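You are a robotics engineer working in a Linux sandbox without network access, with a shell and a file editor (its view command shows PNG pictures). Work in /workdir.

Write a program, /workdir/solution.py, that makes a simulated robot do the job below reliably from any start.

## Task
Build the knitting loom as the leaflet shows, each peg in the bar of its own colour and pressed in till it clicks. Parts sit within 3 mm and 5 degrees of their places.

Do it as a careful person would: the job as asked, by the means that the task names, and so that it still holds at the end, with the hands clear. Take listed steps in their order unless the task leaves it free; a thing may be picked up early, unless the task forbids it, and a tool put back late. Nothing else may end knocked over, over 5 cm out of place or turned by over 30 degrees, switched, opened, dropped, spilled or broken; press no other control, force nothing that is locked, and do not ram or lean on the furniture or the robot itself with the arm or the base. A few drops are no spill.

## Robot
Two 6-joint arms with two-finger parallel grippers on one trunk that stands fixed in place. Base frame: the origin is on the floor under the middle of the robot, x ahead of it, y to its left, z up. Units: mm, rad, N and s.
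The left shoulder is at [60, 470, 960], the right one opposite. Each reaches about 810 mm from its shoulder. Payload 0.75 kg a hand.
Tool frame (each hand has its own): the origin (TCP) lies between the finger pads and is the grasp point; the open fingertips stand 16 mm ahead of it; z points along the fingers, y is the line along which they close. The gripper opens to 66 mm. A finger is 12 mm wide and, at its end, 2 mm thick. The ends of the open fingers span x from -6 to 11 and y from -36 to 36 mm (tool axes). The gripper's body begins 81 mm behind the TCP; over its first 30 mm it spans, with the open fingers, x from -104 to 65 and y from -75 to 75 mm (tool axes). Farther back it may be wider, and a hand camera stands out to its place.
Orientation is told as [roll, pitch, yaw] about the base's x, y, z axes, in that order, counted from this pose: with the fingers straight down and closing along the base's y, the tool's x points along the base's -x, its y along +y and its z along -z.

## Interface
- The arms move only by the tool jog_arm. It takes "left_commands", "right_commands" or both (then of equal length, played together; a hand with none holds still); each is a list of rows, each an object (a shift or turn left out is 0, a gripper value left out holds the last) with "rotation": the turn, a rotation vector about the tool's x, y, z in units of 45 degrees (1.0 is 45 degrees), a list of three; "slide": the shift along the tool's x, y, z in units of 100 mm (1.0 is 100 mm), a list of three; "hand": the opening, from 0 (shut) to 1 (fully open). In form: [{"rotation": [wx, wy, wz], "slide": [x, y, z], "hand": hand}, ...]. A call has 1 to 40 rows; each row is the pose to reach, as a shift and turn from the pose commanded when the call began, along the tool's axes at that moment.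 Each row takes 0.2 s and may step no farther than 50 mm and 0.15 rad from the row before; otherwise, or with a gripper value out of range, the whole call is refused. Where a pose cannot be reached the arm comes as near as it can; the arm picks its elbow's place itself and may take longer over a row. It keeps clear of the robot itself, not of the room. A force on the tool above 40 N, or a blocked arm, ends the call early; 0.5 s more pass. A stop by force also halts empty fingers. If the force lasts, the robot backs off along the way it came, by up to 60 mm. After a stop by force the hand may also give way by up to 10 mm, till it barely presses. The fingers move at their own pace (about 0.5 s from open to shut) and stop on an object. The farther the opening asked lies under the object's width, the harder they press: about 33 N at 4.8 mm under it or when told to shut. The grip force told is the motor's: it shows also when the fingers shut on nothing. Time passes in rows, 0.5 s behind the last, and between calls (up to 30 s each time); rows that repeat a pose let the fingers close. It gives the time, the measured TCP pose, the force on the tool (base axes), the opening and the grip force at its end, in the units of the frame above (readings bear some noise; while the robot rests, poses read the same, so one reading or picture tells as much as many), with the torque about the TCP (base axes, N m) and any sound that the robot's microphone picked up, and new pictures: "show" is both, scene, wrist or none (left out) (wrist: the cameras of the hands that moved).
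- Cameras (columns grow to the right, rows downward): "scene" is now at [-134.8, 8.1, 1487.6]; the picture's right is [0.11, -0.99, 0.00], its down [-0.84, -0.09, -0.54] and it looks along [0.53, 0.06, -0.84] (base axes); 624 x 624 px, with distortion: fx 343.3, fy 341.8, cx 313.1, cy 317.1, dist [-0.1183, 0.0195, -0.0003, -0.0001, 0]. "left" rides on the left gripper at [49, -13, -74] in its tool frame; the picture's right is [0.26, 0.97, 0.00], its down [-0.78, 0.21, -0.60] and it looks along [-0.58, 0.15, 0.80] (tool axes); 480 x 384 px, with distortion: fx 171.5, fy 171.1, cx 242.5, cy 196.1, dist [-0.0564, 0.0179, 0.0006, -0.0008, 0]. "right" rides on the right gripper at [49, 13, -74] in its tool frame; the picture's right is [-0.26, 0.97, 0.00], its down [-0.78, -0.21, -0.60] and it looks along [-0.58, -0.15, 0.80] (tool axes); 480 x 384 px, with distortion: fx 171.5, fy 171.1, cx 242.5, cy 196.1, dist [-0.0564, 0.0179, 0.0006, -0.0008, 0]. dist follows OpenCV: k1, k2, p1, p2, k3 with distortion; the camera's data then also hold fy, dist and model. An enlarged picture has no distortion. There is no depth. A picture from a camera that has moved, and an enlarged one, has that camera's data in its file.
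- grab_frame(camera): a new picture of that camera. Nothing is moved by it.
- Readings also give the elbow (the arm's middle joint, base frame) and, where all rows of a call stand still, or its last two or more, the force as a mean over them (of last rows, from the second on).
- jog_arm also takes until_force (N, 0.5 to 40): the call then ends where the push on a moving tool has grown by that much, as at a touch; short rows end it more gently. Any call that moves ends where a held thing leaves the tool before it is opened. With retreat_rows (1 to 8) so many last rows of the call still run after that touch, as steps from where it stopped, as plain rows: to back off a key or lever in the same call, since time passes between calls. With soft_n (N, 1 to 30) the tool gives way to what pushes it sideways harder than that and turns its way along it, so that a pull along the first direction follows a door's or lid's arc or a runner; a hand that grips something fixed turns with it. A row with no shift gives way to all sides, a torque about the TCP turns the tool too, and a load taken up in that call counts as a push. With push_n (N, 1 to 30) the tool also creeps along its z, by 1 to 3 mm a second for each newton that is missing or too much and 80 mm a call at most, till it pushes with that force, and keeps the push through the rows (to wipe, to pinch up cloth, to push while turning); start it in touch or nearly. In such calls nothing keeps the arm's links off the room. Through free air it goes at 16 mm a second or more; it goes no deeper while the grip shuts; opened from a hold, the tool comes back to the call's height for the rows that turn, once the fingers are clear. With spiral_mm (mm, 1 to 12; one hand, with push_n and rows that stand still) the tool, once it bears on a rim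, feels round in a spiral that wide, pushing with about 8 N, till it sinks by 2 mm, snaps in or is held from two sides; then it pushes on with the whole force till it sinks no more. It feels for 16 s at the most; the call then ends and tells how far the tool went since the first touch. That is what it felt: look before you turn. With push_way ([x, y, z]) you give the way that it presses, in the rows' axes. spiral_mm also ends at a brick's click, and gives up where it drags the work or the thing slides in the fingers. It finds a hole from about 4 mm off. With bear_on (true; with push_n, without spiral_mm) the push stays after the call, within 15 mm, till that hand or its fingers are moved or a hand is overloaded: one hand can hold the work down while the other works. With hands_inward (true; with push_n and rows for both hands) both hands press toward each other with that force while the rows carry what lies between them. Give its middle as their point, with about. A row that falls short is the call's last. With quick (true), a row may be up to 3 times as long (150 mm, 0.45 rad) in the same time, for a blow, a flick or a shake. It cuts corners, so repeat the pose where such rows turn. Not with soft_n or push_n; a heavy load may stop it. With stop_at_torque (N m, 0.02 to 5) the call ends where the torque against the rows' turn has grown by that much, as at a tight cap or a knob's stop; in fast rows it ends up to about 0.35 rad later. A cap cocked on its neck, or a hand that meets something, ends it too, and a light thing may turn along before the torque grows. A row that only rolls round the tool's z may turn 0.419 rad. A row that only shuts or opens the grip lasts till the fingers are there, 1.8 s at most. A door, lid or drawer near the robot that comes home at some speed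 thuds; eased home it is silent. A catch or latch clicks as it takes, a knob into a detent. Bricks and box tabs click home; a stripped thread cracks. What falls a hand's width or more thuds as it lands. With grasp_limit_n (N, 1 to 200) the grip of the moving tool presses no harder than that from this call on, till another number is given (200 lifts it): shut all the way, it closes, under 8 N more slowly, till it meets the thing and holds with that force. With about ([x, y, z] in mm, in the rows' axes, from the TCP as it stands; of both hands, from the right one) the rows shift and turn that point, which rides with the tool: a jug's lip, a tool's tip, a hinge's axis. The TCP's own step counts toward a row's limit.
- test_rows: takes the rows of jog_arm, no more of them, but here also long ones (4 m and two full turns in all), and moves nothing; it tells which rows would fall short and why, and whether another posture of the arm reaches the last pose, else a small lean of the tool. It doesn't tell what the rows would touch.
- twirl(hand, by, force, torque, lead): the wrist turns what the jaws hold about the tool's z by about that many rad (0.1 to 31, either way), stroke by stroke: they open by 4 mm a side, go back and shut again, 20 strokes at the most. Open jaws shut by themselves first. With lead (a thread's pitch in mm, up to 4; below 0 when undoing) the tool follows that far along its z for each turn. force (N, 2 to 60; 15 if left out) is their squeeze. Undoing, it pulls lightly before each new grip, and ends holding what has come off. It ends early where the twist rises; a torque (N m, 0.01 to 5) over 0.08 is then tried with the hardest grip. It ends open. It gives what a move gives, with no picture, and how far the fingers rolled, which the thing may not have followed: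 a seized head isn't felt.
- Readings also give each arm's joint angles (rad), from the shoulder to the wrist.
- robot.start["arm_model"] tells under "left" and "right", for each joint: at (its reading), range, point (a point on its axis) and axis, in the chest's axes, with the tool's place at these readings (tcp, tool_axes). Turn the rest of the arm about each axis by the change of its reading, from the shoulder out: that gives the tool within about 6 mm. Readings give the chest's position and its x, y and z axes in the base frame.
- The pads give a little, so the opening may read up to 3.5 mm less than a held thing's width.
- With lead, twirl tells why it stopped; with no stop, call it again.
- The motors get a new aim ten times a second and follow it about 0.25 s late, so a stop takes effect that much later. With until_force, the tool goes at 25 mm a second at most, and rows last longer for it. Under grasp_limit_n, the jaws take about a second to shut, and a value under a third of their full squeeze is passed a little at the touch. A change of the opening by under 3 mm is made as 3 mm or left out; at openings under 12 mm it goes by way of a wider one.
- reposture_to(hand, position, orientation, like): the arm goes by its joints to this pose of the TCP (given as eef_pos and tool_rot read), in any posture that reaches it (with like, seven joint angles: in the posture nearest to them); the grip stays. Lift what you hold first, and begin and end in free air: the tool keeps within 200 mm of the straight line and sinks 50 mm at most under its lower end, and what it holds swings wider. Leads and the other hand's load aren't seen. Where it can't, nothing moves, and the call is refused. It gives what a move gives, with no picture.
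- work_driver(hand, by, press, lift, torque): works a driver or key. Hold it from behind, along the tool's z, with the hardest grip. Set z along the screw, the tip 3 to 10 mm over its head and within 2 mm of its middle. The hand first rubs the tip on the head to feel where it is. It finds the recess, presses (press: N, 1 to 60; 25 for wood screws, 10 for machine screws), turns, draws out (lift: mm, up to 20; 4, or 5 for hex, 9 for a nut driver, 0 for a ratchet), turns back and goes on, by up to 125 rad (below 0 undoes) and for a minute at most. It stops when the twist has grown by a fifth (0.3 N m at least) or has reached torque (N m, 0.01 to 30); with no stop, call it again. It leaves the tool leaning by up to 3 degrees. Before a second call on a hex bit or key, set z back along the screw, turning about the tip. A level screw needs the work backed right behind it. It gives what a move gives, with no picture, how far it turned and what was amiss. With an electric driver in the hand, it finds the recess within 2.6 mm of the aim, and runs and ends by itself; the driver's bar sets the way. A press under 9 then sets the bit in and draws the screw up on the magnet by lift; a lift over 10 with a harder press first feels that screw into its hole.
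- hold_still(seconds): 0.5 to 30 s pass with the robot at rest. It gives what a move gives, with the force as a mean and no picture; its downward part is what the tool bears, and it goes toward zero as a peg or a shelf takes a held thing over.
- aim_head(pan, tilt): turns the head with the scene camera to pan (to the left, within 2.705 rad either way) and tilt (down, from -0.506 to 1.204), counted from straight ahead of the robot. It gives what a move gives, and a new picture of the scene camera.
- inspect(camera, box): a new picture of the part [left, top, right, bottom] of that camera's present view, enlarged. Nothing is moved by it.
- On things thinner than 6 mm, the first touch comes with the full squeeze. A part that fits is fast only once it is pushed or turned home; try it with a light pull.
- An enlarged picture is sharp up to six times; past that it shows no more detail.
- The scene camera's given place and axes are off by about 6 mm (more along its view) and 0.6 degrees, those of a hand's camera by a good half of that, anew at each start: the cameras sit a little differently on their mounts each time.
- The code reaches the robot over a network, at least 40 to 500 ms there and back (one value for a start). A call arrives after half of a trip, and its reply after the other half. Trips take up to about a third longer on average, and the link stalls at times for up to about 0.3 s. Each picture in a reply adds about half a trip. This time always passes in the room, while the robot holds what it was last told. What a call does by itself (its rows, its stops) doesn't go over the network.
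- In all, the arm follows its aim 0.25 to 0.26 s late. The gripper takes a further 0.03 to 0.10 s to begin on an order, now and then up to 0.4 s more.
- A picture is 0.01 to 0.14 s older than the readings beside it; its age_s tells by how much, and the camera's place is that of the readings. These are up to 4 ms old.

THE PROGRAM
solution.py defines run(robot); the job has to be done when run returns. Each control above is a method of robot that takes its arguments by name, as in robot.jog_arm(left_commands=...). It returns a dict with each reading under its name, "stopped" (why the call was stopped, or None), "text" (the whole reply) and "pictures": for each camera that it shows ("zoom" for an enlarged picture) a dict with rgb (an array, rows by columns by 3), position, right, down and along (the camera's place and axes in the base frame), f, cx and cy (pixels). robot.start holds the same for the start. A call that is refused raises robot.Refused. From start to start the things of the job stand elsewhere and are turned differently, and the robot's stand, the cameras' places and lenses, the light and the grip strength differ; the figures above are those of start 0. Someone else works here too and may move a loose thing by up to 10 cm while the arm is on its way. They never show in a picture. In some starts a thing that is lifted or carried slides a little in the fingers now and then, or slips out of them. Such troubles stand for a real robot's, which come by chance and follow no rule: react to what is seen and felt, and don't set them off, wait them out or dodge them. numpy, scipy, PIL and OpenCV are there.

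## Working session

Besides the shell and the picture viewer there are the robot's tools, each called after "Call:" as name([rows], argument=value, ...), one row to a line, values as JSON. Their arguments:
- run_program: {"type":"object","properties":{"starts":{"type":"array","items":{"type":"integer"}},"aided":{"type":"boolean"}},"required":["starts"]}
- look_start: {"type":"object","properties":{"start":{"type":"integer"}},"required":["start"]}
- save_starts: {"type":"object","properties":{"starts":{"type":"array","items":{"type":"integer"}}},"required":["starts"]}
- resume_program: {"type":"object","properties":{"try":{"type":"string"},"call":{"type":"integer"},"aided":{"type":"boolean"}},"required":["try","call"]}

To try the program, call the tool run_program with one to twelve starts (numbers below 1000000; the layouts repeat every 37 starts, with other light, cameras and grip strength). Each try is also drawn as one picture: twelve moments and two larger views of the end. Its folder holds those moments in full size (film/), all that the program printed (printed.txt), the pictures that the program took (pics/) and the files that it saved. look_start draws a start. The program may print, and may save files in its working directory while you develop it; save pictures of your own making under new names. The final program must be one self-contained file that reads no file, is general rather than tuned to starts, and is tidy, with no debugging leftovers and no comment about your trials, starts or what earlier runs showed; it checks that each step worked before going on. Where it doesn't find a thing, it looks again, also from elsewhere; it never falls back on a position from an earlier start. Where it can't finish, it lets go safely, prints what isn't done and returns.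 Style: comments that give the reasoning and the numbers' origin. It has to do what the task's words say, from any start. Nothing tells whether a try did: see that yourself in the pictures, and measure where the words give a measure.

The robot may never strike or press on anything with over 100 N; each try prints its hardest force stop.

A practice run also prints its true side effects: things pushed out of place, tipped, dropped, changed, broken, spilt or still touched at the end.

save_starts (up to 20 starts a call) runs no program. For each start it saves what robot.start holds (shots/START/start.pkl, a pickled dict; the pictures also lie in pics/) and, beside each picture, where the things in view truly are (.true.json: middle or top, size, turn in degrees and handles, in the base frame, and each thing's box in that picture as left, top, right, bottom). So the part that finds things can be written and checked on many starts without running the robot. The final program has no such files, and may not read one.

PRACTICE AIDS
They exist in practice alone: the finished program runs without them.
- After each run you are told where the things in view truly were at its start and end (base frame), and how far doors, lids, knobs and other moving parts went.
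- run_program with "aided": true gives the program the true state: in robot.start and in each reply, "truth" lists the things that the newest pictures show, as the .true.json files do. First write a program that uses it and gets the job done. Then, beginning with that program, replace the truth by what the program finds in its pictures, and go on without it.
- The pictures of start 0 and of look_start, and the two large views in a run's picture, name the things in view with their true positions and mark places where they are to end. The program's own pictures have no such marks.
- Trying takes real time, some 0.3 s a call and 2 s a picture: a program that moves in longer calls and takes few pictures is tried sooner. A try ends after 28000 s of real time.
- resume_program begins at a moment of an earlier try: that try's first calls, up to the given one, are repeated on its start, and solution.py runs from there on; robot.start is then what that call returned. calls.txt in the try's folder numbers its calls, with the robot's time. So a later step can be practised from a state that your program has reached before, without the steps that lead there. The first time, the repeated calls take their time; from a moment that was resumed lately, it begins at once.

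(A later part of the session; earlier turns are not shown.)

```bash
cd /workdir; cat src/g_build.py
```

```text
# ---------------------------------------------------------------- the job

GAP_ERROR = 1.1     # checked by the head, pink comes to lie that much nearer teal than the hand aims


def around(point, reach, low, high):
    """Corners of a box for an enlarged picture."""
    return point + np.array(list(product((-reach, reach), (-reach, reach), (low, high))))


def notch_offset(bar, other):
    """How far the notches of two crossing bars are apart, along the one or the other."""
    offsets = apply(inverse(bar.T) @ other.T, NOTCHES)[:, None] - NOTCHES
    return abs(offsets[..., :2]).max(2).min()


def squared(grip):
    """The pads centre a peg and turn it square to themselves. Its x is put ahead, as in LYING."""
    axis, across = unit(grip[:3, 2] * (1, 0, 1)), np.array([0, -np.copysign(1, grip[0, 2]), 0])
    tip = apply(grip, 35 * UP) * (1, 0, 1) - 35 * axis
    return from_axes([np.cross(across, axis), across, axis], tip)


class Builder:
    def __init__(self, robot):
        self.bench, self.head = Bench(), Head(robot)
        self.hands = self.bench.hands = [Hand(robot, side) for side in ("left", "right")]
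        self.troubles = Trouble, robot.Refused
        self.site, self.busy, self.pink_tries = None, None, 0
        self.joined = []                        # the colours of the bars that are in place
        self.clicked = set()                    # the holes that are done

    def holder(self):
        return next((hand for hand in self.hands if hand.held), None)

    # ------------------------------------------------------------ moving

    def park(self, hand):
        """High and to the side: out of the head camera's view and of the other arm's way."""
        rest = pose(FINGERS_DOWN, (230, np.sign(hand.arm.shoulder[1]) * 330, 1130))
        if np.linalg.norm(hand.pose[:3, 3] - rest[:3, 3]) > 60:
            hand.travel(shift(max(900 - hand.pose[2, 3], 0) * UP) @ hand.pose, rest)
        if hand.held:
            hand.held.T = hand.pose @ hand.grip

    def get_clear(self, hand):
        """From wherever a step ended. Fingers that have shut on nothing have lost their load."""
        if hand.order == 0:
            part, hand.held = hand.held, None
            hand.set_opening(0)
            if part and hand.opening > 4:
                hand.held = part
            else:
                hand.set_opening(min(hand.opening + 12, FULL_OPENING))
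                if part:
                    print(f"The {part.name} has slipped out of the fingers.")
                    part.T, part.perched = OUT_OF_SIGHT, True
        if hand.pose[2, 3] < TABLE + 70:
            hand.rise(45)
        self.park(hand)

    def calibrate(self, hand):
        """The black fingertips show only against something light, so several places are tried."""
        side = np.sign(hand.arm.shoulder[1])
        for x, y, yaw in ((230, 330, 0), (330, 180, -0.5), (400, 120, 0), (330, 150, -1.0)):
            hand.travel(pose(tool_turn(side * yaw, 0), (x, side * y, 1130)), opening=FULL_OPENING)
            if hand.find_fingers():
                return self.park(hand)
        raise Trouble("cannot see the fingertips")

    def move_over(self, hand, goal, focus, opening=None):
        """To 45 mm above the goal, low but clear of all that stands on the way, and looks."""
        if self.busy not in (hand, None):
            self.park(self.busy)
        self.busy = hand
        if not hand.located:
            # Tilted by over 0.77 rad, the camera would look past the table.
            steep = pose(tool_turn(heading(goal[:3, 3] - hand.arm.shoulder), 0.5), goal[:3, 3])
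            hand.travel(shift(120 * UP) @ (goal if goal[2, 2] < -0.72 else steep), opening=opening)
            self.bench.locate(hand)
        start, end = hand.pose, shift(45 * UP) @ goal
        hanging = 45 if hand.held in self.bench.pegs else 25
        safe = self.bench.height_over(start[:3, 3], end[:3, 3], 90) + hanging + 12
        hand.travel(*[shift(max(safe - T[2, 3], 0) * UP) @ T for T in (start, end)], opening=opening)
        hand.come_down_to(end)
        self.bench.observe(hand, focus)
        hand.learn_lag(1.0)

    def miss(self, hand, goal):
        """(sideways, height, angle) by which the hand, or what it holds, is off its goal."""
        points = [PAD]
        if hand.held:
            points = apply(hand.grip, [(0, 0, 0)] if hand.held in self.bench.pegs else NOTCHES)
        off = apply(hand.pose, points) - apply(goal, points)
        return (np.hypot(*off.T[:2]).max(), off[:, 2].max(),
                np.linalg.norm(difference(hand.pose, goal)[3:]))

    def settle(self, hand, goal, height, tolerance, look):
        """Comes down to a height over goal() and looks, till the hand stands plumb over it."""
        for attempt in range(10):
            hand.come_down_to(shift(height * UP) @ goal())
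            look()
            hand.learn_lag(0.5)
            sideways, above, angle = self.miss(hand, goal())
            allowed = tolerance * (1 + 0.12 * attempt)
            if sideways < allowed and abs(above - height) < 2 + allowed and angle < 0.03 + allowed / 100:
                return above
        raise Trouble("the hand does not settle")

    def take(self, hand, part, goal, opening):
        """Comes down round a part till the tool is at goal(), and shuts the fingers on it."""
        planned, is_peg = part.T, part in self.bench.pegs

        def look():
            if is_peg:
                self.bench.observe(hand, [part], around(part.middle, 30, -10, 31))
            else:
                self.bench.observe(hand, [part], look=CLOSE_LOOK)
            still_there()

        def still_there():
            """A grasp that was chosen for another place is void."""
            change = difference(part.T, planned)
            if np.linalg.norm(change[:3]) > 12 or abs(change[5]) > 0.2 and (not is_peg or part.T[2, 2] < 0.97):
                raise Trouble(f"the {part.name} has been moved")
        self.move_over(hand, goal(), [part.root if is_peg else part], opening)
        still_there()
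        # The fingertips hover just over the part's top.
        hand.lower(self.settle(hand, goal, *((26, 1.2) if is_peg else (22, 2.0)), look))
        look()
        above = self.miss(hand, goal())[1]
        if above > 7:
            raise Trouble(f"the fingers do not get down round the {part.name}")
        if above > 1.5 and is_peg and not part.host:
            hand.lower(above)       # the middle of a lying peg is only 6 mm high
            look()
        hand.set_opening(0)
        if not (6 < hand.opening < opening - 7 if is_peg else 15 < hand.opening < 34):
            raise Trouble(f"no grip on the {part.name}")
        hand.held, hand.grip, part.host, part.perched = part, inverse(hand.pose) @ part.T, None, False
        hand.taken_at = hand.pose, hand.error, hand.lag
        if is_peg and not by_ends(hand.grip):
            hand.grip = squared(hand.grip)

    def let_go(self, hand, opening, T, host=None):
        hand.held.T, hand.held.host, hand.held = T, host, None
        hand.set_opening(opening)
        hand.rise(45)

    def lay(self, hand, place, guides=()):
        """Lays the held part at place(), which is reckoned from the guides: none, teal for
        pink, or both of them for a cross bar."""
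        part, crossing = hand.held, len(guides) > 1
        goal = lambda: place() @ inverse(hand.grip)
        # The fingers hide all but the guide that lies under the camera.
        eye = (goal() @ hand.camera)[:3, 3]
        focus = sorted(guides, key=lambda guide: np.linalg.norm(guide.middle - eye))[:1]

        def look():
            points = np.vstack([apply(bar.T, FOOTPRINT) for bar in [part] + focus])
            before_fingers = points[apply(inverse(hand.pose), points)[:, 0] > 0]
            self.bench.observe(hand, focus, before_fingers if guides else None)
        # The way down, as (height, miss allowed). Crossing bars may clash at their corners
        # below 18 mm; at 9 the notches engage, and their chamfers take up 1.5 mm. The last
        # stage stops short of the table, as a blocked arm pushes outward.
        stages = ((12.5, 1.5), (5, 1.2), (0.3, 2.5)) if crossing else ((0.8, 0.9 if guides else 4.0),)
        # On its way down to the notches the hand drifts 0.7 mm towards its shoulder.
        aim = lambda: shift(0.7 * crossing * unit((goal()[:3, 3] - hand.arm.shoulder) * (1, 1, 0))) @ goal()
        self.move_over(hand, goal(), focus)
        for attempt in range(3 if crossing else 7):
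            above = self.settle(hand, aim, 22 if crossing else 6, 0.8 if guides else 2.5, look)
            for stage, (height, allowed) in enumerate(stages):
                hand.lower(above - height, (aim() - hand.pose)[:2, 3] * (stage == 0))
                look()
                sideways, above, _ = self.miss(hand, goal())
                if crossing:
                    sideways = max(notch_offset(part, guide) for guide in (focus if stage else guides))
                if above > height + 2.5 or sideways > allowed * (1 + 0.1 * attempt):
                    break
            else:
                return self.let_go(hand, hand.opening + 13, place())
            hand.rise(20 if crossing else 6)
            if stage > 0:
                break       # the guide that the hand cannot see is not where it should be
        raise Trouble(f"the {part.name} does not go into its place")

    # ------------------------------------------------------------ looking round

    def survey(self):
        """With the arms out of the way, the head camera finds where everything is, and so
        how far the job has come."""
        bench, head = self.bench, self.head
        for hand in self.hands:
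            self.get_clear(hand)
        pinned = self.placed()
        for hole, peg in pinned.items():
            peg.T = shift(self.seat(hole))      # or the errors of fit after fit would add up
        if not pinned:
            for bar in bench.bars.values():
                bar.host = None         # till a peg pins them, each may have moved by itself
        for pan in (0.1, -0.1, 0.3):
            head.aim(pan)
            view = head.look([(x, y, TABLE) for x in (230, 720) for y in (-170, 330)])
            if (bench.table is not None or bench.discover(view)) and bench.review(head, view):
                break
        else:
            raise Trouble("cannot find all the parts")
        if bench.table is None:
            bench.map_table(view)
        if self.site is None or bench.rack.distance(apply(self.site, LOOM_FOOTPRINT)).min() < 8:
            self.site = choose_site(bench)
        if self.joined:
            bench.match(head, head.look(around(self.frame()[:3, 3], 70, 0, 50)), [], CLOSE_LOOK)
        if not pinned:
            self.check_bars()
        self.check_pegs()

    def check_bars(self):
        """The notches of a cross bar find pink up to 2.2 mm off its place. Less is asked at
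        its first tries and after a trouble; two cross bars in their notches prove it right."""
        crossed = [colour for colour in (YELLOW, PURPLE) if self.off_place(colour) < 2.2]
        allowed = 1.3 if self.bench.doubt else 2.2 if crossed else min(0.9 + 0.3 * self.pink_tries, 2.2)
        self.joined = [TEAL] if crossed or self.off_place(TEAL) < 8 else []
        if self.joined and (self.off_place(PINK) < allowed or len(crossed) == 2):
            self.joined += [PINK] + crossed
        for colour in self.joined[1:]:
            self.bench.bars[colour].host = self.bench.bars[TEAL]

    def check_pegs(self):
        """A peg that has not clicked stands 4 mm higher than one that is home."""
        for hole, peg in self.placed().items():
            proud = peg.T[2, 3] - self.seat(hole)[2]
            if shows(peg) and proud < 2.2:
                self.clicked.add(hole)
            elif shows(peg) and proud > 3.2:
                self.clicked.discard(hole)

    # ------------------------------------------------------------ the bars

    def frame(self):
        """The loom's pose: teal sets it, whichever way round that bar lies."""
        teal = self.bench.bars[TEAL].T
        return (teal if teal[:3, 0] @ self.site[:3, 0] > 0 else teal @ HALF_TURN) @ inverse(PLACES[TEAL])

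    def place_of(self, colour):
        """The cross bars go where the notches really are."""
        place = (self.site if colour == TEAL else self.frame()) @ PLACES[colour]
        if colour in (TEAL, PINK):
            return place
        ends = [min(apply(self.bench.bars[under].T, NOTCHES),
                    key=lambda notch: np.linalg.norm(notch - place[:3, 3])) for under in (PINK, TEAL)]
        return flat(*np.mean(ends, 0)[:2], heading(ends[1] - ends[0]))

    def off_place(self, colour):
        """Lengthwise counts half: that only skews the square, within the notches' play."""
        if self.bench.bars[colour].perched:
            return np.inf
        here = apply(inverse(self.place_of(colour)) @ self.bench.bars[colour].T, NOTCHES)
        return min(np.linalg.norm((ends - NOTCHES) * (0.5, 1, 1), axis=1).max()
                   for ends in (here, here[::-1]))

    def pick_bar(self, bar, place):
        """Gives the hand, and whether its grip is square enough for laying the bar exactly."""
        hand, grasp, opening, square = choose_bar_grasp(self.bench, bar, place)
        self.take(hand, bar, lambda: bar.T @ grasp, opening)
        hand.rise(35)
        # The pads centre the bar and turn it square to themselves, or part of the way.
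        across = hand.grip[:3, 1] * np.sign(hand.grip[1, 1])
        askew = unit(np.cross(across, (0, 1, 0))) * np.arccos(min(across[1], 1))
        centred = shift(across * (across @ (PAD - hand.grip[:3, 3]))) @ hand.grip
        self.bench.seek_held(hand, hand.look(), [about_pads(turn(askew * share)) @ centred
                                                 for share in (1, 0.7, 0.4, 0)])
        return hand, square

    def add_bar(self, colour):
        """One move towards having this bar in its place."""
        bars, hand, square = self.bench.bars, self.holder(), True
        bar, footprint = bars[colour], apply(self.place_of(colour), FOOTPRINT)
        in_the_way = [other for other in bars.values() if other is not bar
                      and other.colour not in self.joined and other.distance(footprint).min() < 12]
        if not hand:
            # A bar that has fallen onto others has to go first.
            first = ([bar] + in_the_way + [other for other in bars.values() if other.perched])[-1]
            hand, square = self.pick_bar(first, self.place_of(colour) if first is bar else None)
        if hand.held is bar and square and not in_the_way:
            self.pink_tries += colour == PINK
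            aim = shift(0, -GAP_ERROR * (colour == PINK), 0)
            place, guides = lambda: self.place_of(colour) @ aim, self.joined[:2]
        else:
            aside = choose_aside(self.bench, hand, self.frame() if self.joined else self.site)
            place, guides = lambda: aside, []
        flip = bar_landing(self.bench, hand, hand.held, inverse(hand.grip), place())[1]
        self.lay(hand, lambda: place() @ flip, [bars[guide] for guide in guides])

    # ------------------------------------------------------------ the pegs

    def seat(self, hole):
        """Where the tip of a peg is when it is home in this hole."""
        tips = (self.bench.bars[hole[1]].T @ SOCKETS)[:, :3, 3]
        return tips[np.linalg.norm(tips - apply(self.frame(), (*hole[2:], 0)), axis=1).argmin()]

    def placed(self):
        """The pegs that stand in a hole of their colour, by their holes."""
        return {hole: peg for peg in self.bench.pegs if peg.host in self.bench.bars.values()
                for panel in PEG_PANELS for hole in panel
                if hole[0] == peg.colour and np.linalg.norm(peg.T[:3, 3] - self.seat(hole)) < 15}

    def grip_peg(self, pegs, hole):
        """Takes hold of the handiest of these standing pegs; gives the hand."""
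        hand, peg, (yaw, tilt) = choose_peg(self.bench, pegs, self.seat(hole), self.busy)
        self.take(hand, peg, lambda: peg_grasp(peg.T[:3, 3], yaw, tilt), PEG_OPENING)
        return hand

    def examine(self, peg):
        """From the head alone, a fallen peg's ends and its slope are easily mistaken."""
        hand, goal = min(((hand, peg_grasp(peg.middle, heading(peg.middle - hand.arm.shoulder), tilt))
                          for tilt in (0.2, 0.4, 0.6) for hand in self.hands),
                         key=lambda option: option[0].strain(option[1]) + self.bench.whim())
        hand.located = False
        self.move_over(hand, goal, [], FULL_OPENING)
        if not self.bench.fit_peg(hand.look(around(peg.middle, 35, -20, 30)), peg,
                                  self.bench.lookalikes(peg, peg.T), FIRST_LOOK[0], [hand.fingers()]):
            raise Trouble(f"cannot make out how the {peg.name} lies")

    def pick_peg(self, hole):
        """A fallen peg waits till the rack is emptier, unless it lies on or in the loom."""
        pegs = [peg for peg in self.bench.pegs
                if peg.colour == hole[0] and peg not in self.placed().values()]
        standing = ([peg for peg in pegs if peg.host in self.bench.bars.values()]
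                    or [peg for peg in pegs if peg.host])
        fallen = next((peg for peg in pegs if not peg.host and (
            not standing or np.linalg.norm(peg.middle - self.frame()[:3, 3]) < 75)), None)
        if fallen:
            self.examine(fallen)
        if fallen and fallen.T[2, 2] < 0.97:
            hand, grasp, opening = choose_pinch(self.bench, fallen, self.seat(hole))
            self.take(hand, fallen, lambda: fallen.T @ grasp, opening)
        else:
            hand = self.grip_peg([fallen] if fallen else standing, hole)
        hand.rise(50)
        self.bench.observe(hand, [], around(apply(hand.pose @ hand.grip, PegShape.centre), 20, -25, 25))
        return hand

    def insert(self, hand, root, seat):
        """Brings the held peg's pin into the hole of the loom or the rack at seat(). Gives the
        command with which it would be home, and what was heard."""
        peg = hand.held
        yaw = choose_approach(self.bench, hand, hand.grip, seat(), peg)[1]
        if yaw is None:
            raise Trouble("the hole is out of reach")
        goal = lambda: over_hole(hand.grip, seat(), yaw)
        close = lambda: around(seat(), 28, 5, 50)
        look = lambda: self.bench.observe(hand, [root], close())
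        self.move_over(hand, shift(PIN * UP) @ goal(), [root])
        self.settle(hand, goal, PIN + 18, 4.0, look)
        for _ in range(5):
            above = self.settle(hand, goal, PIN + 5, 0.7, look)
            home = shift(-above * UP) @ hand.command
            heard = hand.lower(above - 5)
            self.bench.match(hand, hand.look(close()), [root], CLOSE_LOOK)
            if self.miss(hand, goal())[1] < PIN - 2:
                return home, heard
            hand.rise(15)
        raise Trouble(f"the {peg.name} does not find its hole")

    def press_peg(self, hand, hole, home, heard=""):
        """The pin resists over its last 4 mm and clicks at 12 to 15 N."""
        peg = hand.held
        for force in (16, 23, 30):
            if "snap" not in heard:
                heard += hand.press(home, force, self.seat(hole))
        if "snap" in heard:
            self.clicked.add(hole)
        hand.send([home] * 3, speed=10.0, may_stop=True)
        self.let_go(hand, PEG_RELEASE, shift(self.seat(hole)), self.bench.bars[hole[1]])
        if hole not in self.clicked:
            raise Trouble(f"the {peg.name} did not click")

    def add_peg(self, holes):
        """One move towards filling these holes; True if a peg went in. The far holes come
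        first, so that no peg stands between the camera and a hole."""
        bench, hand = self.bench, self.holder()
        holes = [hole for hole in holes if not hand or hole[0] == hand.held.colour] or holes
        hole = max(holes, key=lambda hole: np.linalg.norm(self.seat(hole) - self.hands[1].arm.shoulder))
        if not hand and hole in self.placed():
            hand = self.grip_peg([self.placed()[hole]], hole)
            self.press_peg(hand, hole, shift(-4 * UP) @ hand.command)
            return True
        hand, cost, slot = hand or self.pick_peg(hole), 0.0, None
        if not 0.25 < tilt_of(hand.grip) < 0.8:
            cost, slot = choose_socket(bench, hand, hand.grip, self.seat(hole), hand.held)
        if cost > 16:
            aside = choose_peg_aside(bench, hand, self.seat(hole))
            self.lay(hand, lambda: aside)
        elif slot is not None:
            home = self.insert(hand, bench.rack, lambda: (bench.rack.T @ slot)[:3, 3])[0]
            hand.send([shift(UP) @ home], speed=3.0)
            self.let_go(hand, PEG_RELEASE, bench.rack.T @ slot, bench.rack)
        else:
            self.press_peg(hand, hole, *self.insert(hand, bench.bars[TEAL], lambda: self.seat(hole)))
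        return hole in self.clicked

    # ------------------------------------------------------------ step by step

    def bars_left(self):
        return [colour for colour in PLACES if colour not in self.joined]

    def holes_left(self, panels=PEG_PANELS):
        return [hole for panel in panels for hole in panel if hole not in self.clicked]

    def step(self):
        """Does the next thing that the leaflet asks for. True if the head is to check it:
        a peg is heard to click, but a bar is not, and the finished loom gets a last look."""
        if self.bars_left():
            self.add_bar(self.bars_left()[0])
            return True
        holes = next(filter(None, (self.holes_left([panel]) for panel in PEG_PANELS)))
        return not self.add_peg(holes) or not self.holes_left()

    def work(self, check=True):
        """Sixteen steps build the loom; the rest are for clearing the site and for troubles.
        Eight troubles in a row mean that trying again is of no use."""
        in_a_row = 0
        for _ in range(50):
            try:
                for hand in self.hands:
                    if not hand.calibrated:
                        self.calibrate(hand)
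                if check:
                    self.survey()
                    if not self.bars_left() and not self.holes_left():
                        return True
                check, self.bench.doubt, in_a_row = self.step(), 0.0, 0
            except self.troubles as trouble:
                print(f"Looking again: {trouble}.")
                check, self.bench.doubt, in_a_row = True, 2.0, in_a_row + 1
                for hand in self.hands:
                    hand.located, hand.lag = False, USUAL_LAG
                if in_a_row == 8:
                    break
        return False

    def give_up(self):
        """Puts what is still held back where it was taken, clears the hands and tells what is left."""
        for hand in self.hands:
            try:
                self.get_clear(hand)
                if hand.held:
                    goal, hand.error, hand.lag = hand.taken_at
                    hand.travel(shift(120 * UP) @ goal)
                    hand.come_down_to(shift(22 * UP) @ goal)
                    hand.lower(21)
                    self.let_go(hand, hand.opening + 10, goal @ hand.grip)
                    self.get_clear(hand)
            except self.troubles as trouble:
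                print(f"The {hand.side} hand is not clear: {trouble}.")
        print("Not done:", ", ".join([f"the {NAMES[colour]} bar" for colour in self.bars_left()]
                                     + [f"a {NAMES[hole[0]]} peg" for hole in self.holes_left()])
              or "the last check")


def run(robot):
    builder = Builder(robot)
    if builder.work():
        print("The loom is built: four bars joined and twelve pegs clicked in.")
    else:
        builder.give_up()
```

```bash
cd /workdir; cat src/d_hand.py src/a_geom.py
```

```text
# ---------------------------------------------------------------- one arm

FULL_OPENING = 66.0
JOINTS = [0, 1, 3, 4, 5, 6]         # the arm is told as seven joints; the third is fixed
STIFFNESS = np.array([60.0, 260.0, 380.0, 11.0, 180.0, 10.0])    # N m / rad, from pressing
WRIST = (0.0, 0.0, -200.0)          # the wrist's middle in the tool's frame
UPPER_ARM, FOREARM = 306.0, 300.0
BODY, TRUNK = (-10, 0, -100), 275   # the robot keeps this point of the gripper beyond x = 262
USUAL_LAG = np.r_[-7 * UP, 0, 0, 0]
STRETCH = 592.0                     # shoulder to wrist, at the most; the elbow is straight at 606


class Trouble(Exception):
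    """A step did not go as it should."""


class Arm:
    """The arm's kinematics, from the model that the robot gives."""

    def __init__(self, start, side):
        model = start["arm_model"][side]
        chest = from_axes(start["chest axes"], start["chest position"])
        self.zero = np.array(model["at"])[JOINTS]
        self.points = apply(chest, np.array(model["point"])[JOINTS])
        self.axes = unit(np.array(model["axis"])[JOINTS]) @ chest[:3, :3].T
        self.tool = chest @ from_axes(model["tool_axes"], model["tcp"])
        self.shoulder = self.points[1]

    def forward(self, angles):
        """The tool's pose and its Jacobian."""
        T, points, axes = np.eye(4), [], []
        for point, axis, angle in zip(self.points, self.axes, angles - self.zero):
            points.append(apply(T, point))
            axes.append(T[:3, :3] @ axis)
            R = turn(axis * angle)
            T = T @ pose(R, point - R @ point)
        T = T @ self.tool
        return T, np.c_[np.cross(axes, T[:3, 3] - points), axes].T

    def solve(self, T, angles):
        """Joint angles for a pose, near the given ones."""
        scale = np.repeat([1.0, 200.0], 3)
        for _ in range(40):
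            reached, J = self.forward(angles)
            miss, J = difference(T, reached) * scale, J * scale[:, None]
            if np.linalg.norm(miss) < 0.01:
                break
            step = np.linalg.solve(J.T @ J + 0.5 * np.eye(6), J.T @ miss)
            angles = angles + step * min(1, 0.3 / abs(step).max())
        return angles

    def strain(self, T):
        """How awkward a pose is. With the elbow or the wrist nearly straight, small errors
        swing the joints widely; the tool's roll ends 3 rad from straight ahead."""
        line = apply(T, WRIST) - self.shoulder
        span, out, roll = np.linalg.norm(line), unit(line * (1, 1, 0)), abs(self.roll(T))
        if span > STRETCH or roll > 2.6 or apply(T, BODY)[0] < TRUNK:
            return np.inf
        upper = np.arcsin(line[2] / span) + np.arccos(
            (UPPER_ARM ** 2 + span ** 2 - FOREARM ** 2) / (2 * UPPER_ARM * span))
        elbow = self.shoulder + UPPER_ARM * (out * np.cos(upper) + UP * np.sin(upper))
        forearm = unit(apply(T, WRIST) - elbow)
        # The shoulder's range ends at 0.155 rad, and a wrist that bends upward flips over.
        if upper < 0.17 or T[:3, 2] @ np.cross(np.cross(UP, out), forearm) < -0.05:
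            return np.inf
        bend = np.arccos(T[:3, 2] @ forearm)
        # On the left, the upper arm reaches over the leaflet: it is 265 mm high, and with
        # its near corner 240 mm from the shoulder the arm clears it by 10 mm at 0.3 rad.
        too_low = (0.3 - upper) * (elbow[1] > 280)
        excess = (span - 515) / 35, (0.45 - bend) / 0.15, (roll - 1.9) / 0.2, too_low / 0.012
        return (np.maximum(excess, 0) ** 2).sum()

    def roll(self, T):
        """The tool's heading, counted from the arm's own."""
        return wrap(heading(np.cross(T[:3, 1], UP)) - heading(T[:3, 3] - self.shoulder))

    def drawn_in(self, T):
        """The pose, shifted towards the shoulder as far as is needed to reach it."""
        line = apply(T, WRIST) - self.shoulder
        excess = np.hypot(*line[:2]) - np.sqrt(max(STRETCH ** 2 - line[2] ** 2, 0))
        return shift(-max(excess, 0) * unit(line * (1, 1, 0))) @ T


class Hand:
    """Keeps three poses of the tool apart: the command, the reading and the true one."""

    def __init__(self, robot, side):
        self.robot, self.side, self.arm = robot, side, Arm(robot.start, side)
        self.note(robot.start)
        self.command, self.order = self.reading.copy(), FULL_OPENING
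        self.error = np.zeros(6)    # from the reading to the true pose, found in pictures
        self.lag = USUAL_LAG        # from the reading to the command, after coming down
        self.wide = View(robot.start["pictures"][side])
        self.told_camera = inverse(self.reading) @ self.wide.T
        self.camera, self.gain = self.told_camera.copy(), np.ones(3)
        self.slack = 0.04           # the shoulder's lag going down less that going up
        self.calibrated, self.located = False, False    # are camera and error known?
        self.held, self.grip = None, None       # a part, and its pose in the tool's frame
        self.taken_at = None                    # pose, error and lag when it was taken

    @property
    def pose(self):
        return nudged(self.reading, self.error)

    def note(self, reply):
        roll, pitch, yaw = reply[self.side + "_tool_rot"]
        self.reading = pose(turn([0, 0, yaw]) @ turn([0, pitch, 0]) @ turn([roll, 0, 0])
                            @ FINGERS_DOWN, reply[self.side + "_eef_pos"])
        self.angles = np.array(reply[self.side + "_joint angles"])[JOINTS]
        self.force = np.array(reply[self.side + "_contact_force"])
        self.opening = reply[self.side + "_width"]

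    def fingers(self):
        return Part(FingerShape(self.opening), self.pose)

    def look(self, points=None):
        """A picture of the hand's camera; with points, enlarged to just hold them."""
        if points is None:
            reply, name = self.robot.grab_frame(camera=self.side), self.side
        else:
            self.wide.T = self.pose @ self.camera
            box = box_around(self.wide, points)
            reply, name = self.robot.inspect(camera=self.side, box=box), "zoom"
        view = View(reply["pictures"][name], self.gain)
        self.reading = view.T @ inverse(self.told_camera)   # steadier than the pose told
        view.T = self.pose @ self.camera
        return view

    def find_fingers(self):
        """The camera sits some mm off its told place; the fingertips show by how much."""
        view, fingers = self.look(), self.fingers()
        fit(view, [fingers], [Freedom([fingers], [5, 5, 5, 0, 0, 0])], (16, 12, 8, 4, 3, 2))
        if support(fingers) < 0.75:
            return False
        self.camera, self.gain = inverse(fingers.T) @ view.T, self.gain * white_balance(view)
        self.calibrated = True
        return True

    def send(self, commands, opening=None, speed=30.0, may_stop=False):
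        """Plays straight lines through the commands, speed mm a row; gives what was heard."""
        self.order = self.order if opening is None else opening
        poses, last, heard = [], self.command, ""
        for command in commands:
            change = difference(command, last)
            count = int(max(np.linalg.norm(change[:3]) / speed, np.linalg.norm(change[3:]) / 0.12)) + 1
            poses += [nudged(last, change * (i + 1) / count) for i in range(count)]
            last = command
        for first in range(0, len(poses), 40):
            rows, back = [], inverse(self.command)
            for T in poses[first:first + 40]:
                rows.append({"slide": ((back @ T)[:3, 3] / 100).tolist(),
                             "rotation": (turn_vector(back @ T).round(7) / (np.pi / 4)).tolist(),
                             "hand": self.order / FULL_OPENING})
            reply = self.robot.jog_arm(**{self.side + "_commands": rows})
            self.note(reply)
            heard += str(reply.get("heard", ""))
            # A stop resets the command to where the hand is; so does, untold, a pose out of reach.
            trail = difference(T, self.reading)
            short = not may_stop and (np.linalg.norm(trail[:3]) > 45 or np.linalg.norm(trail[3:]) > 0.2)
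            self.command = T
            if reply["stopped"] or short:
                self.command = self.reading
                if may_stop:
                    break
                raise Trouble(reply["stopped"] or "the arm falls short")
        if self.held and self.opening < 4:
            raise Trouble("the fingers are empty")
        return heard

    def set_opening(self, opening):
        self.send([self.command] * 4, opening)

    def command_for(self, T):
        return nudged(nudged(T, -self.error), self.lag)

    def strain(self, T):
        return self.arm.strain(self.command_for(T))

    def with_joints(self, command, *change):
        """The command with the aims of its first joints changed."""
        change = np.pad(change, (0, 6 - len(change)))
        return self.arm.forward(self.arm.solve(command, self.angles) + change)[0]

    def shoulder_lag(self):
        return (self.arm.solve(self.command, self.angles) - self.arm.solve(self.reading, self.angles))[1]

    def travel(self, *poses, opening=None):
        """Through free air. The aim lies higher by the shoulder's slack, so that the hand
        never sags under these poses, and a wide turn goes by way of straight ahead."""
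        commands, last = [], self.command
        for T in poses:
            command = self.command_for(T)
            reach = (command[:3, 3] - self.arm.shoulder) * (1, 1, 0)
            command = self.arm.drawn_in(shift(self.slack * np.linalg.norm(reach) * UP) @ command)
            if abs(self.arm.roll(command) - self.arm.roll(last)) > 2.0:
                middle = (command[:3, 3] + last[:3, 3]) / 2
                commands.append(self.arm.drawn_in(
                    pose(tool_turn(heading(middle - self.arm.shoulder), 0.2), middle)))
            commands.append(command)
            last = command
        self.send(commands, opening)

    def come_down_to(self, T):
        """Friction leaves each joint trailing its aim. Backing each of the big ones off by
        more than its slack first (some 45 mm up and 8 aside) makes that lag repeat to about
        0.5 mm. The last leg slopes inward, which keeps a nearly straight elbow bending."""
        command = self.command_for(T)
        leg = 12 * UP + 4 * unit((command[:3, 3] - self.arm.shoulder) * (1, 1, 0))
        top = shift(leg) @ command
        away = apply(self.with_joints(top, 0.014, -self.slack - 0.02, -0.035), WRIST) - apply(top, WRIST)
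        way = [shift(share * away) @ top for share in (1, 1, 1, 0.7, 0.45, 0.25, 0.1, 0)]
        way += [shift(share * leg) @ command for share in (0.65, 0.3, 0)]
        if self.pose[2, 3] < T[2, 3] + 6:
            way.insert(0, shift(8 * UP) @ self.with_joints(self.command, 0, -self.slack))
        self.send(way, speed=25.0)

    def learn_lag(self, share):
        """After a picture: the pose told with it differs by 1 or 2 mm from that of a move."""
        self.lag = self.lag + share * (difference(self.command, self.reading) - self.lag)
        if self.lag[2] < -16:       # friction explains 11 mm at the most
            raise Trouble("something holds the hand up")

    def lower(self, distance, aside=(0, 0)):
        return self.send([shift(*aside, -distance) @ self.command], speed=3.0)

    def rise(self, height):
        """Straight up. The shoulder's slack is taken up first: while it sticks, the wrist
        alone would follow and drag the fingers several mm sideways."""
        going_down, taut = self.shoulder_lag(), self.with_joints(self.command, 0, -self.slack)
        self.send([taut] + [shift(z * UP) @ taut for z in (3, 7, 12, 18) if z < height]
                  + [self.arm.drawn_in(shift(height * UP) @ taut)], speed=20.0)
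        self.slack += np.clip(going_down - self.shoulder_lag() - self.slack, -0.01, 0.01) / 2

    def press(self, command, force, point):
        """Presses straight down at point: each joint's aim is set ahead by its share of the
        load. Merely aiming lower would push outward just as hard."""
        load = np.r_[-force * UP, np.cross(point - self.pose[:3, 3], -force * UP)]
        loaded = self.with_joints(command, *(load @ self.arm.forward(self.angles)[1] / 1000 / STIFFNESS))
        return self.send([loaded] * 3, speed=4.0, may_stop=True)


def box_around(view, points, margin=8):
    """A box of the picture's own shape around these points, enlarging six times at most."""
    pixels = np.clip(view.project(np.array(points)), 0, view.size)
    low, high = pixels.min(0) - margin, pixels.max(0) + margin
    size = view.size * np.clip(((high - low) / view.size).max(), 1 / 6, 1)
    corner = np.clip((low + high - size) / 2, 0, view.size - size)
    return np.r_[corner, corner + size].round().astype(int).tolist()


def about_pads(R):
    """A turn about the fingertips' pads, in the tool's frame."""
    return pose(R, PAD - R @ PAD)


"""Builds the knitting loom: four notched bars joined to a square, then twelve pegs.

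The arms are soft and their readings are off by millimetres and degrees, so nothing is
done blind: the outlines of the known shapes are fitted to the hand camera's pictures,
which gives the held part and its goal in one frame, and the hand is corrected until
they agree. Lengths are in mm, angles in rad, poses are 4 x 4 matrices.
"""
from copy import copy
from itertools import product

import cv2
import numpy as np

# ---------------------------------------------------------------- geometry

TABLE = 740.0                       # height of the table top
UP = np.array([0.0, 0.0, 1.0])
FINGERS_DOWN = np.diag([-1.0, 1.0, -1.0])   # the tool's axes at roll = pitch = yaw = 0


def turn(vector):
    """Rotation matrix of a rotation vector."""
    return cv2.Rodrigues(np.asarray(vector, float))[0]


def turn_vector(R):
    """Rotation vector of a rotation matrix (exact for the smallest turns too)."""
    sine = np.array([R[2, 1] - R[1, 2], R[0, 2] - R[2, 0], R[1, 0] - R[0, 1]]) / 2
    size, cosine = np.linalg.norm(sine), (np.trace(R[:3, :3]) - 1) / 2
    if cosine < -0.9:
        return cv2.Rodrigues(np.ascontiguousarray(R[:3, :3]))[0].ravel()
    return sine * np.arctan2(size, cosine) / max(size, 1e-12)


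def pose(R=np.eye(3), p=(0, 0, 0)):
    T = np.eye(4)
    T[:3, :3], T[:3, 3] = R, p
    return T


def shift(*p):
    return pose(p=np.ravel(p))


def flat(x, y, yaw):
    """Pose of a thing that lies on the table."""
    return pose(turn(UP * yaw), (x, y, TABLE))


HALF_TURN = pose(turn(UP * np.pi))


def inverse(T):
    return np.linalg.inv(T)


def apply(T, points):
    return np.asarray(points, float) @ T[:3, :3].T + T[:3, 3]


def nudged(T, change):
    """T shifted by change[:3] and turned about its own origin by change[3:] (base axes)."""
    return pose(turn(change[3:]) @ T[:3, :3], T[:3, 3] + change[:3])


def difference(A, B):
    """The change that nudges B onto A."""
    return np.r_[A[:3, 3] - B[:3, 3], turn_vector(A[:3, :3] @ B[:3, :3].T)]


def unit(v):
    return v / np.maximum(np.linalg.norm(v, axis=-1, keepdims=True), 1e-12)


def dot(a, b):
    return (a * b).sum(-1)


def heading(v):
    return np.arctan2(v[1], v[0])


def wrap(angle, period=2 * np.pi):
    return (angle + period / 2) % period - period / 2


def from_axes(axes, position):
    """Pose from three axes that were rounded, squared up again."""
    u, _, vt = np.linalg.svd(np.array(axes, float).T)
    return pose(u @ vt, position)


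def tool_turn(yaw, tilt):
    """Fingers pointing down, then swung out towards yaw by tilt; the camera hangs low."""
    return turn(UP * yaw) @ turn([0, -tilt, 0]) @ FINGERS_DOWN
```

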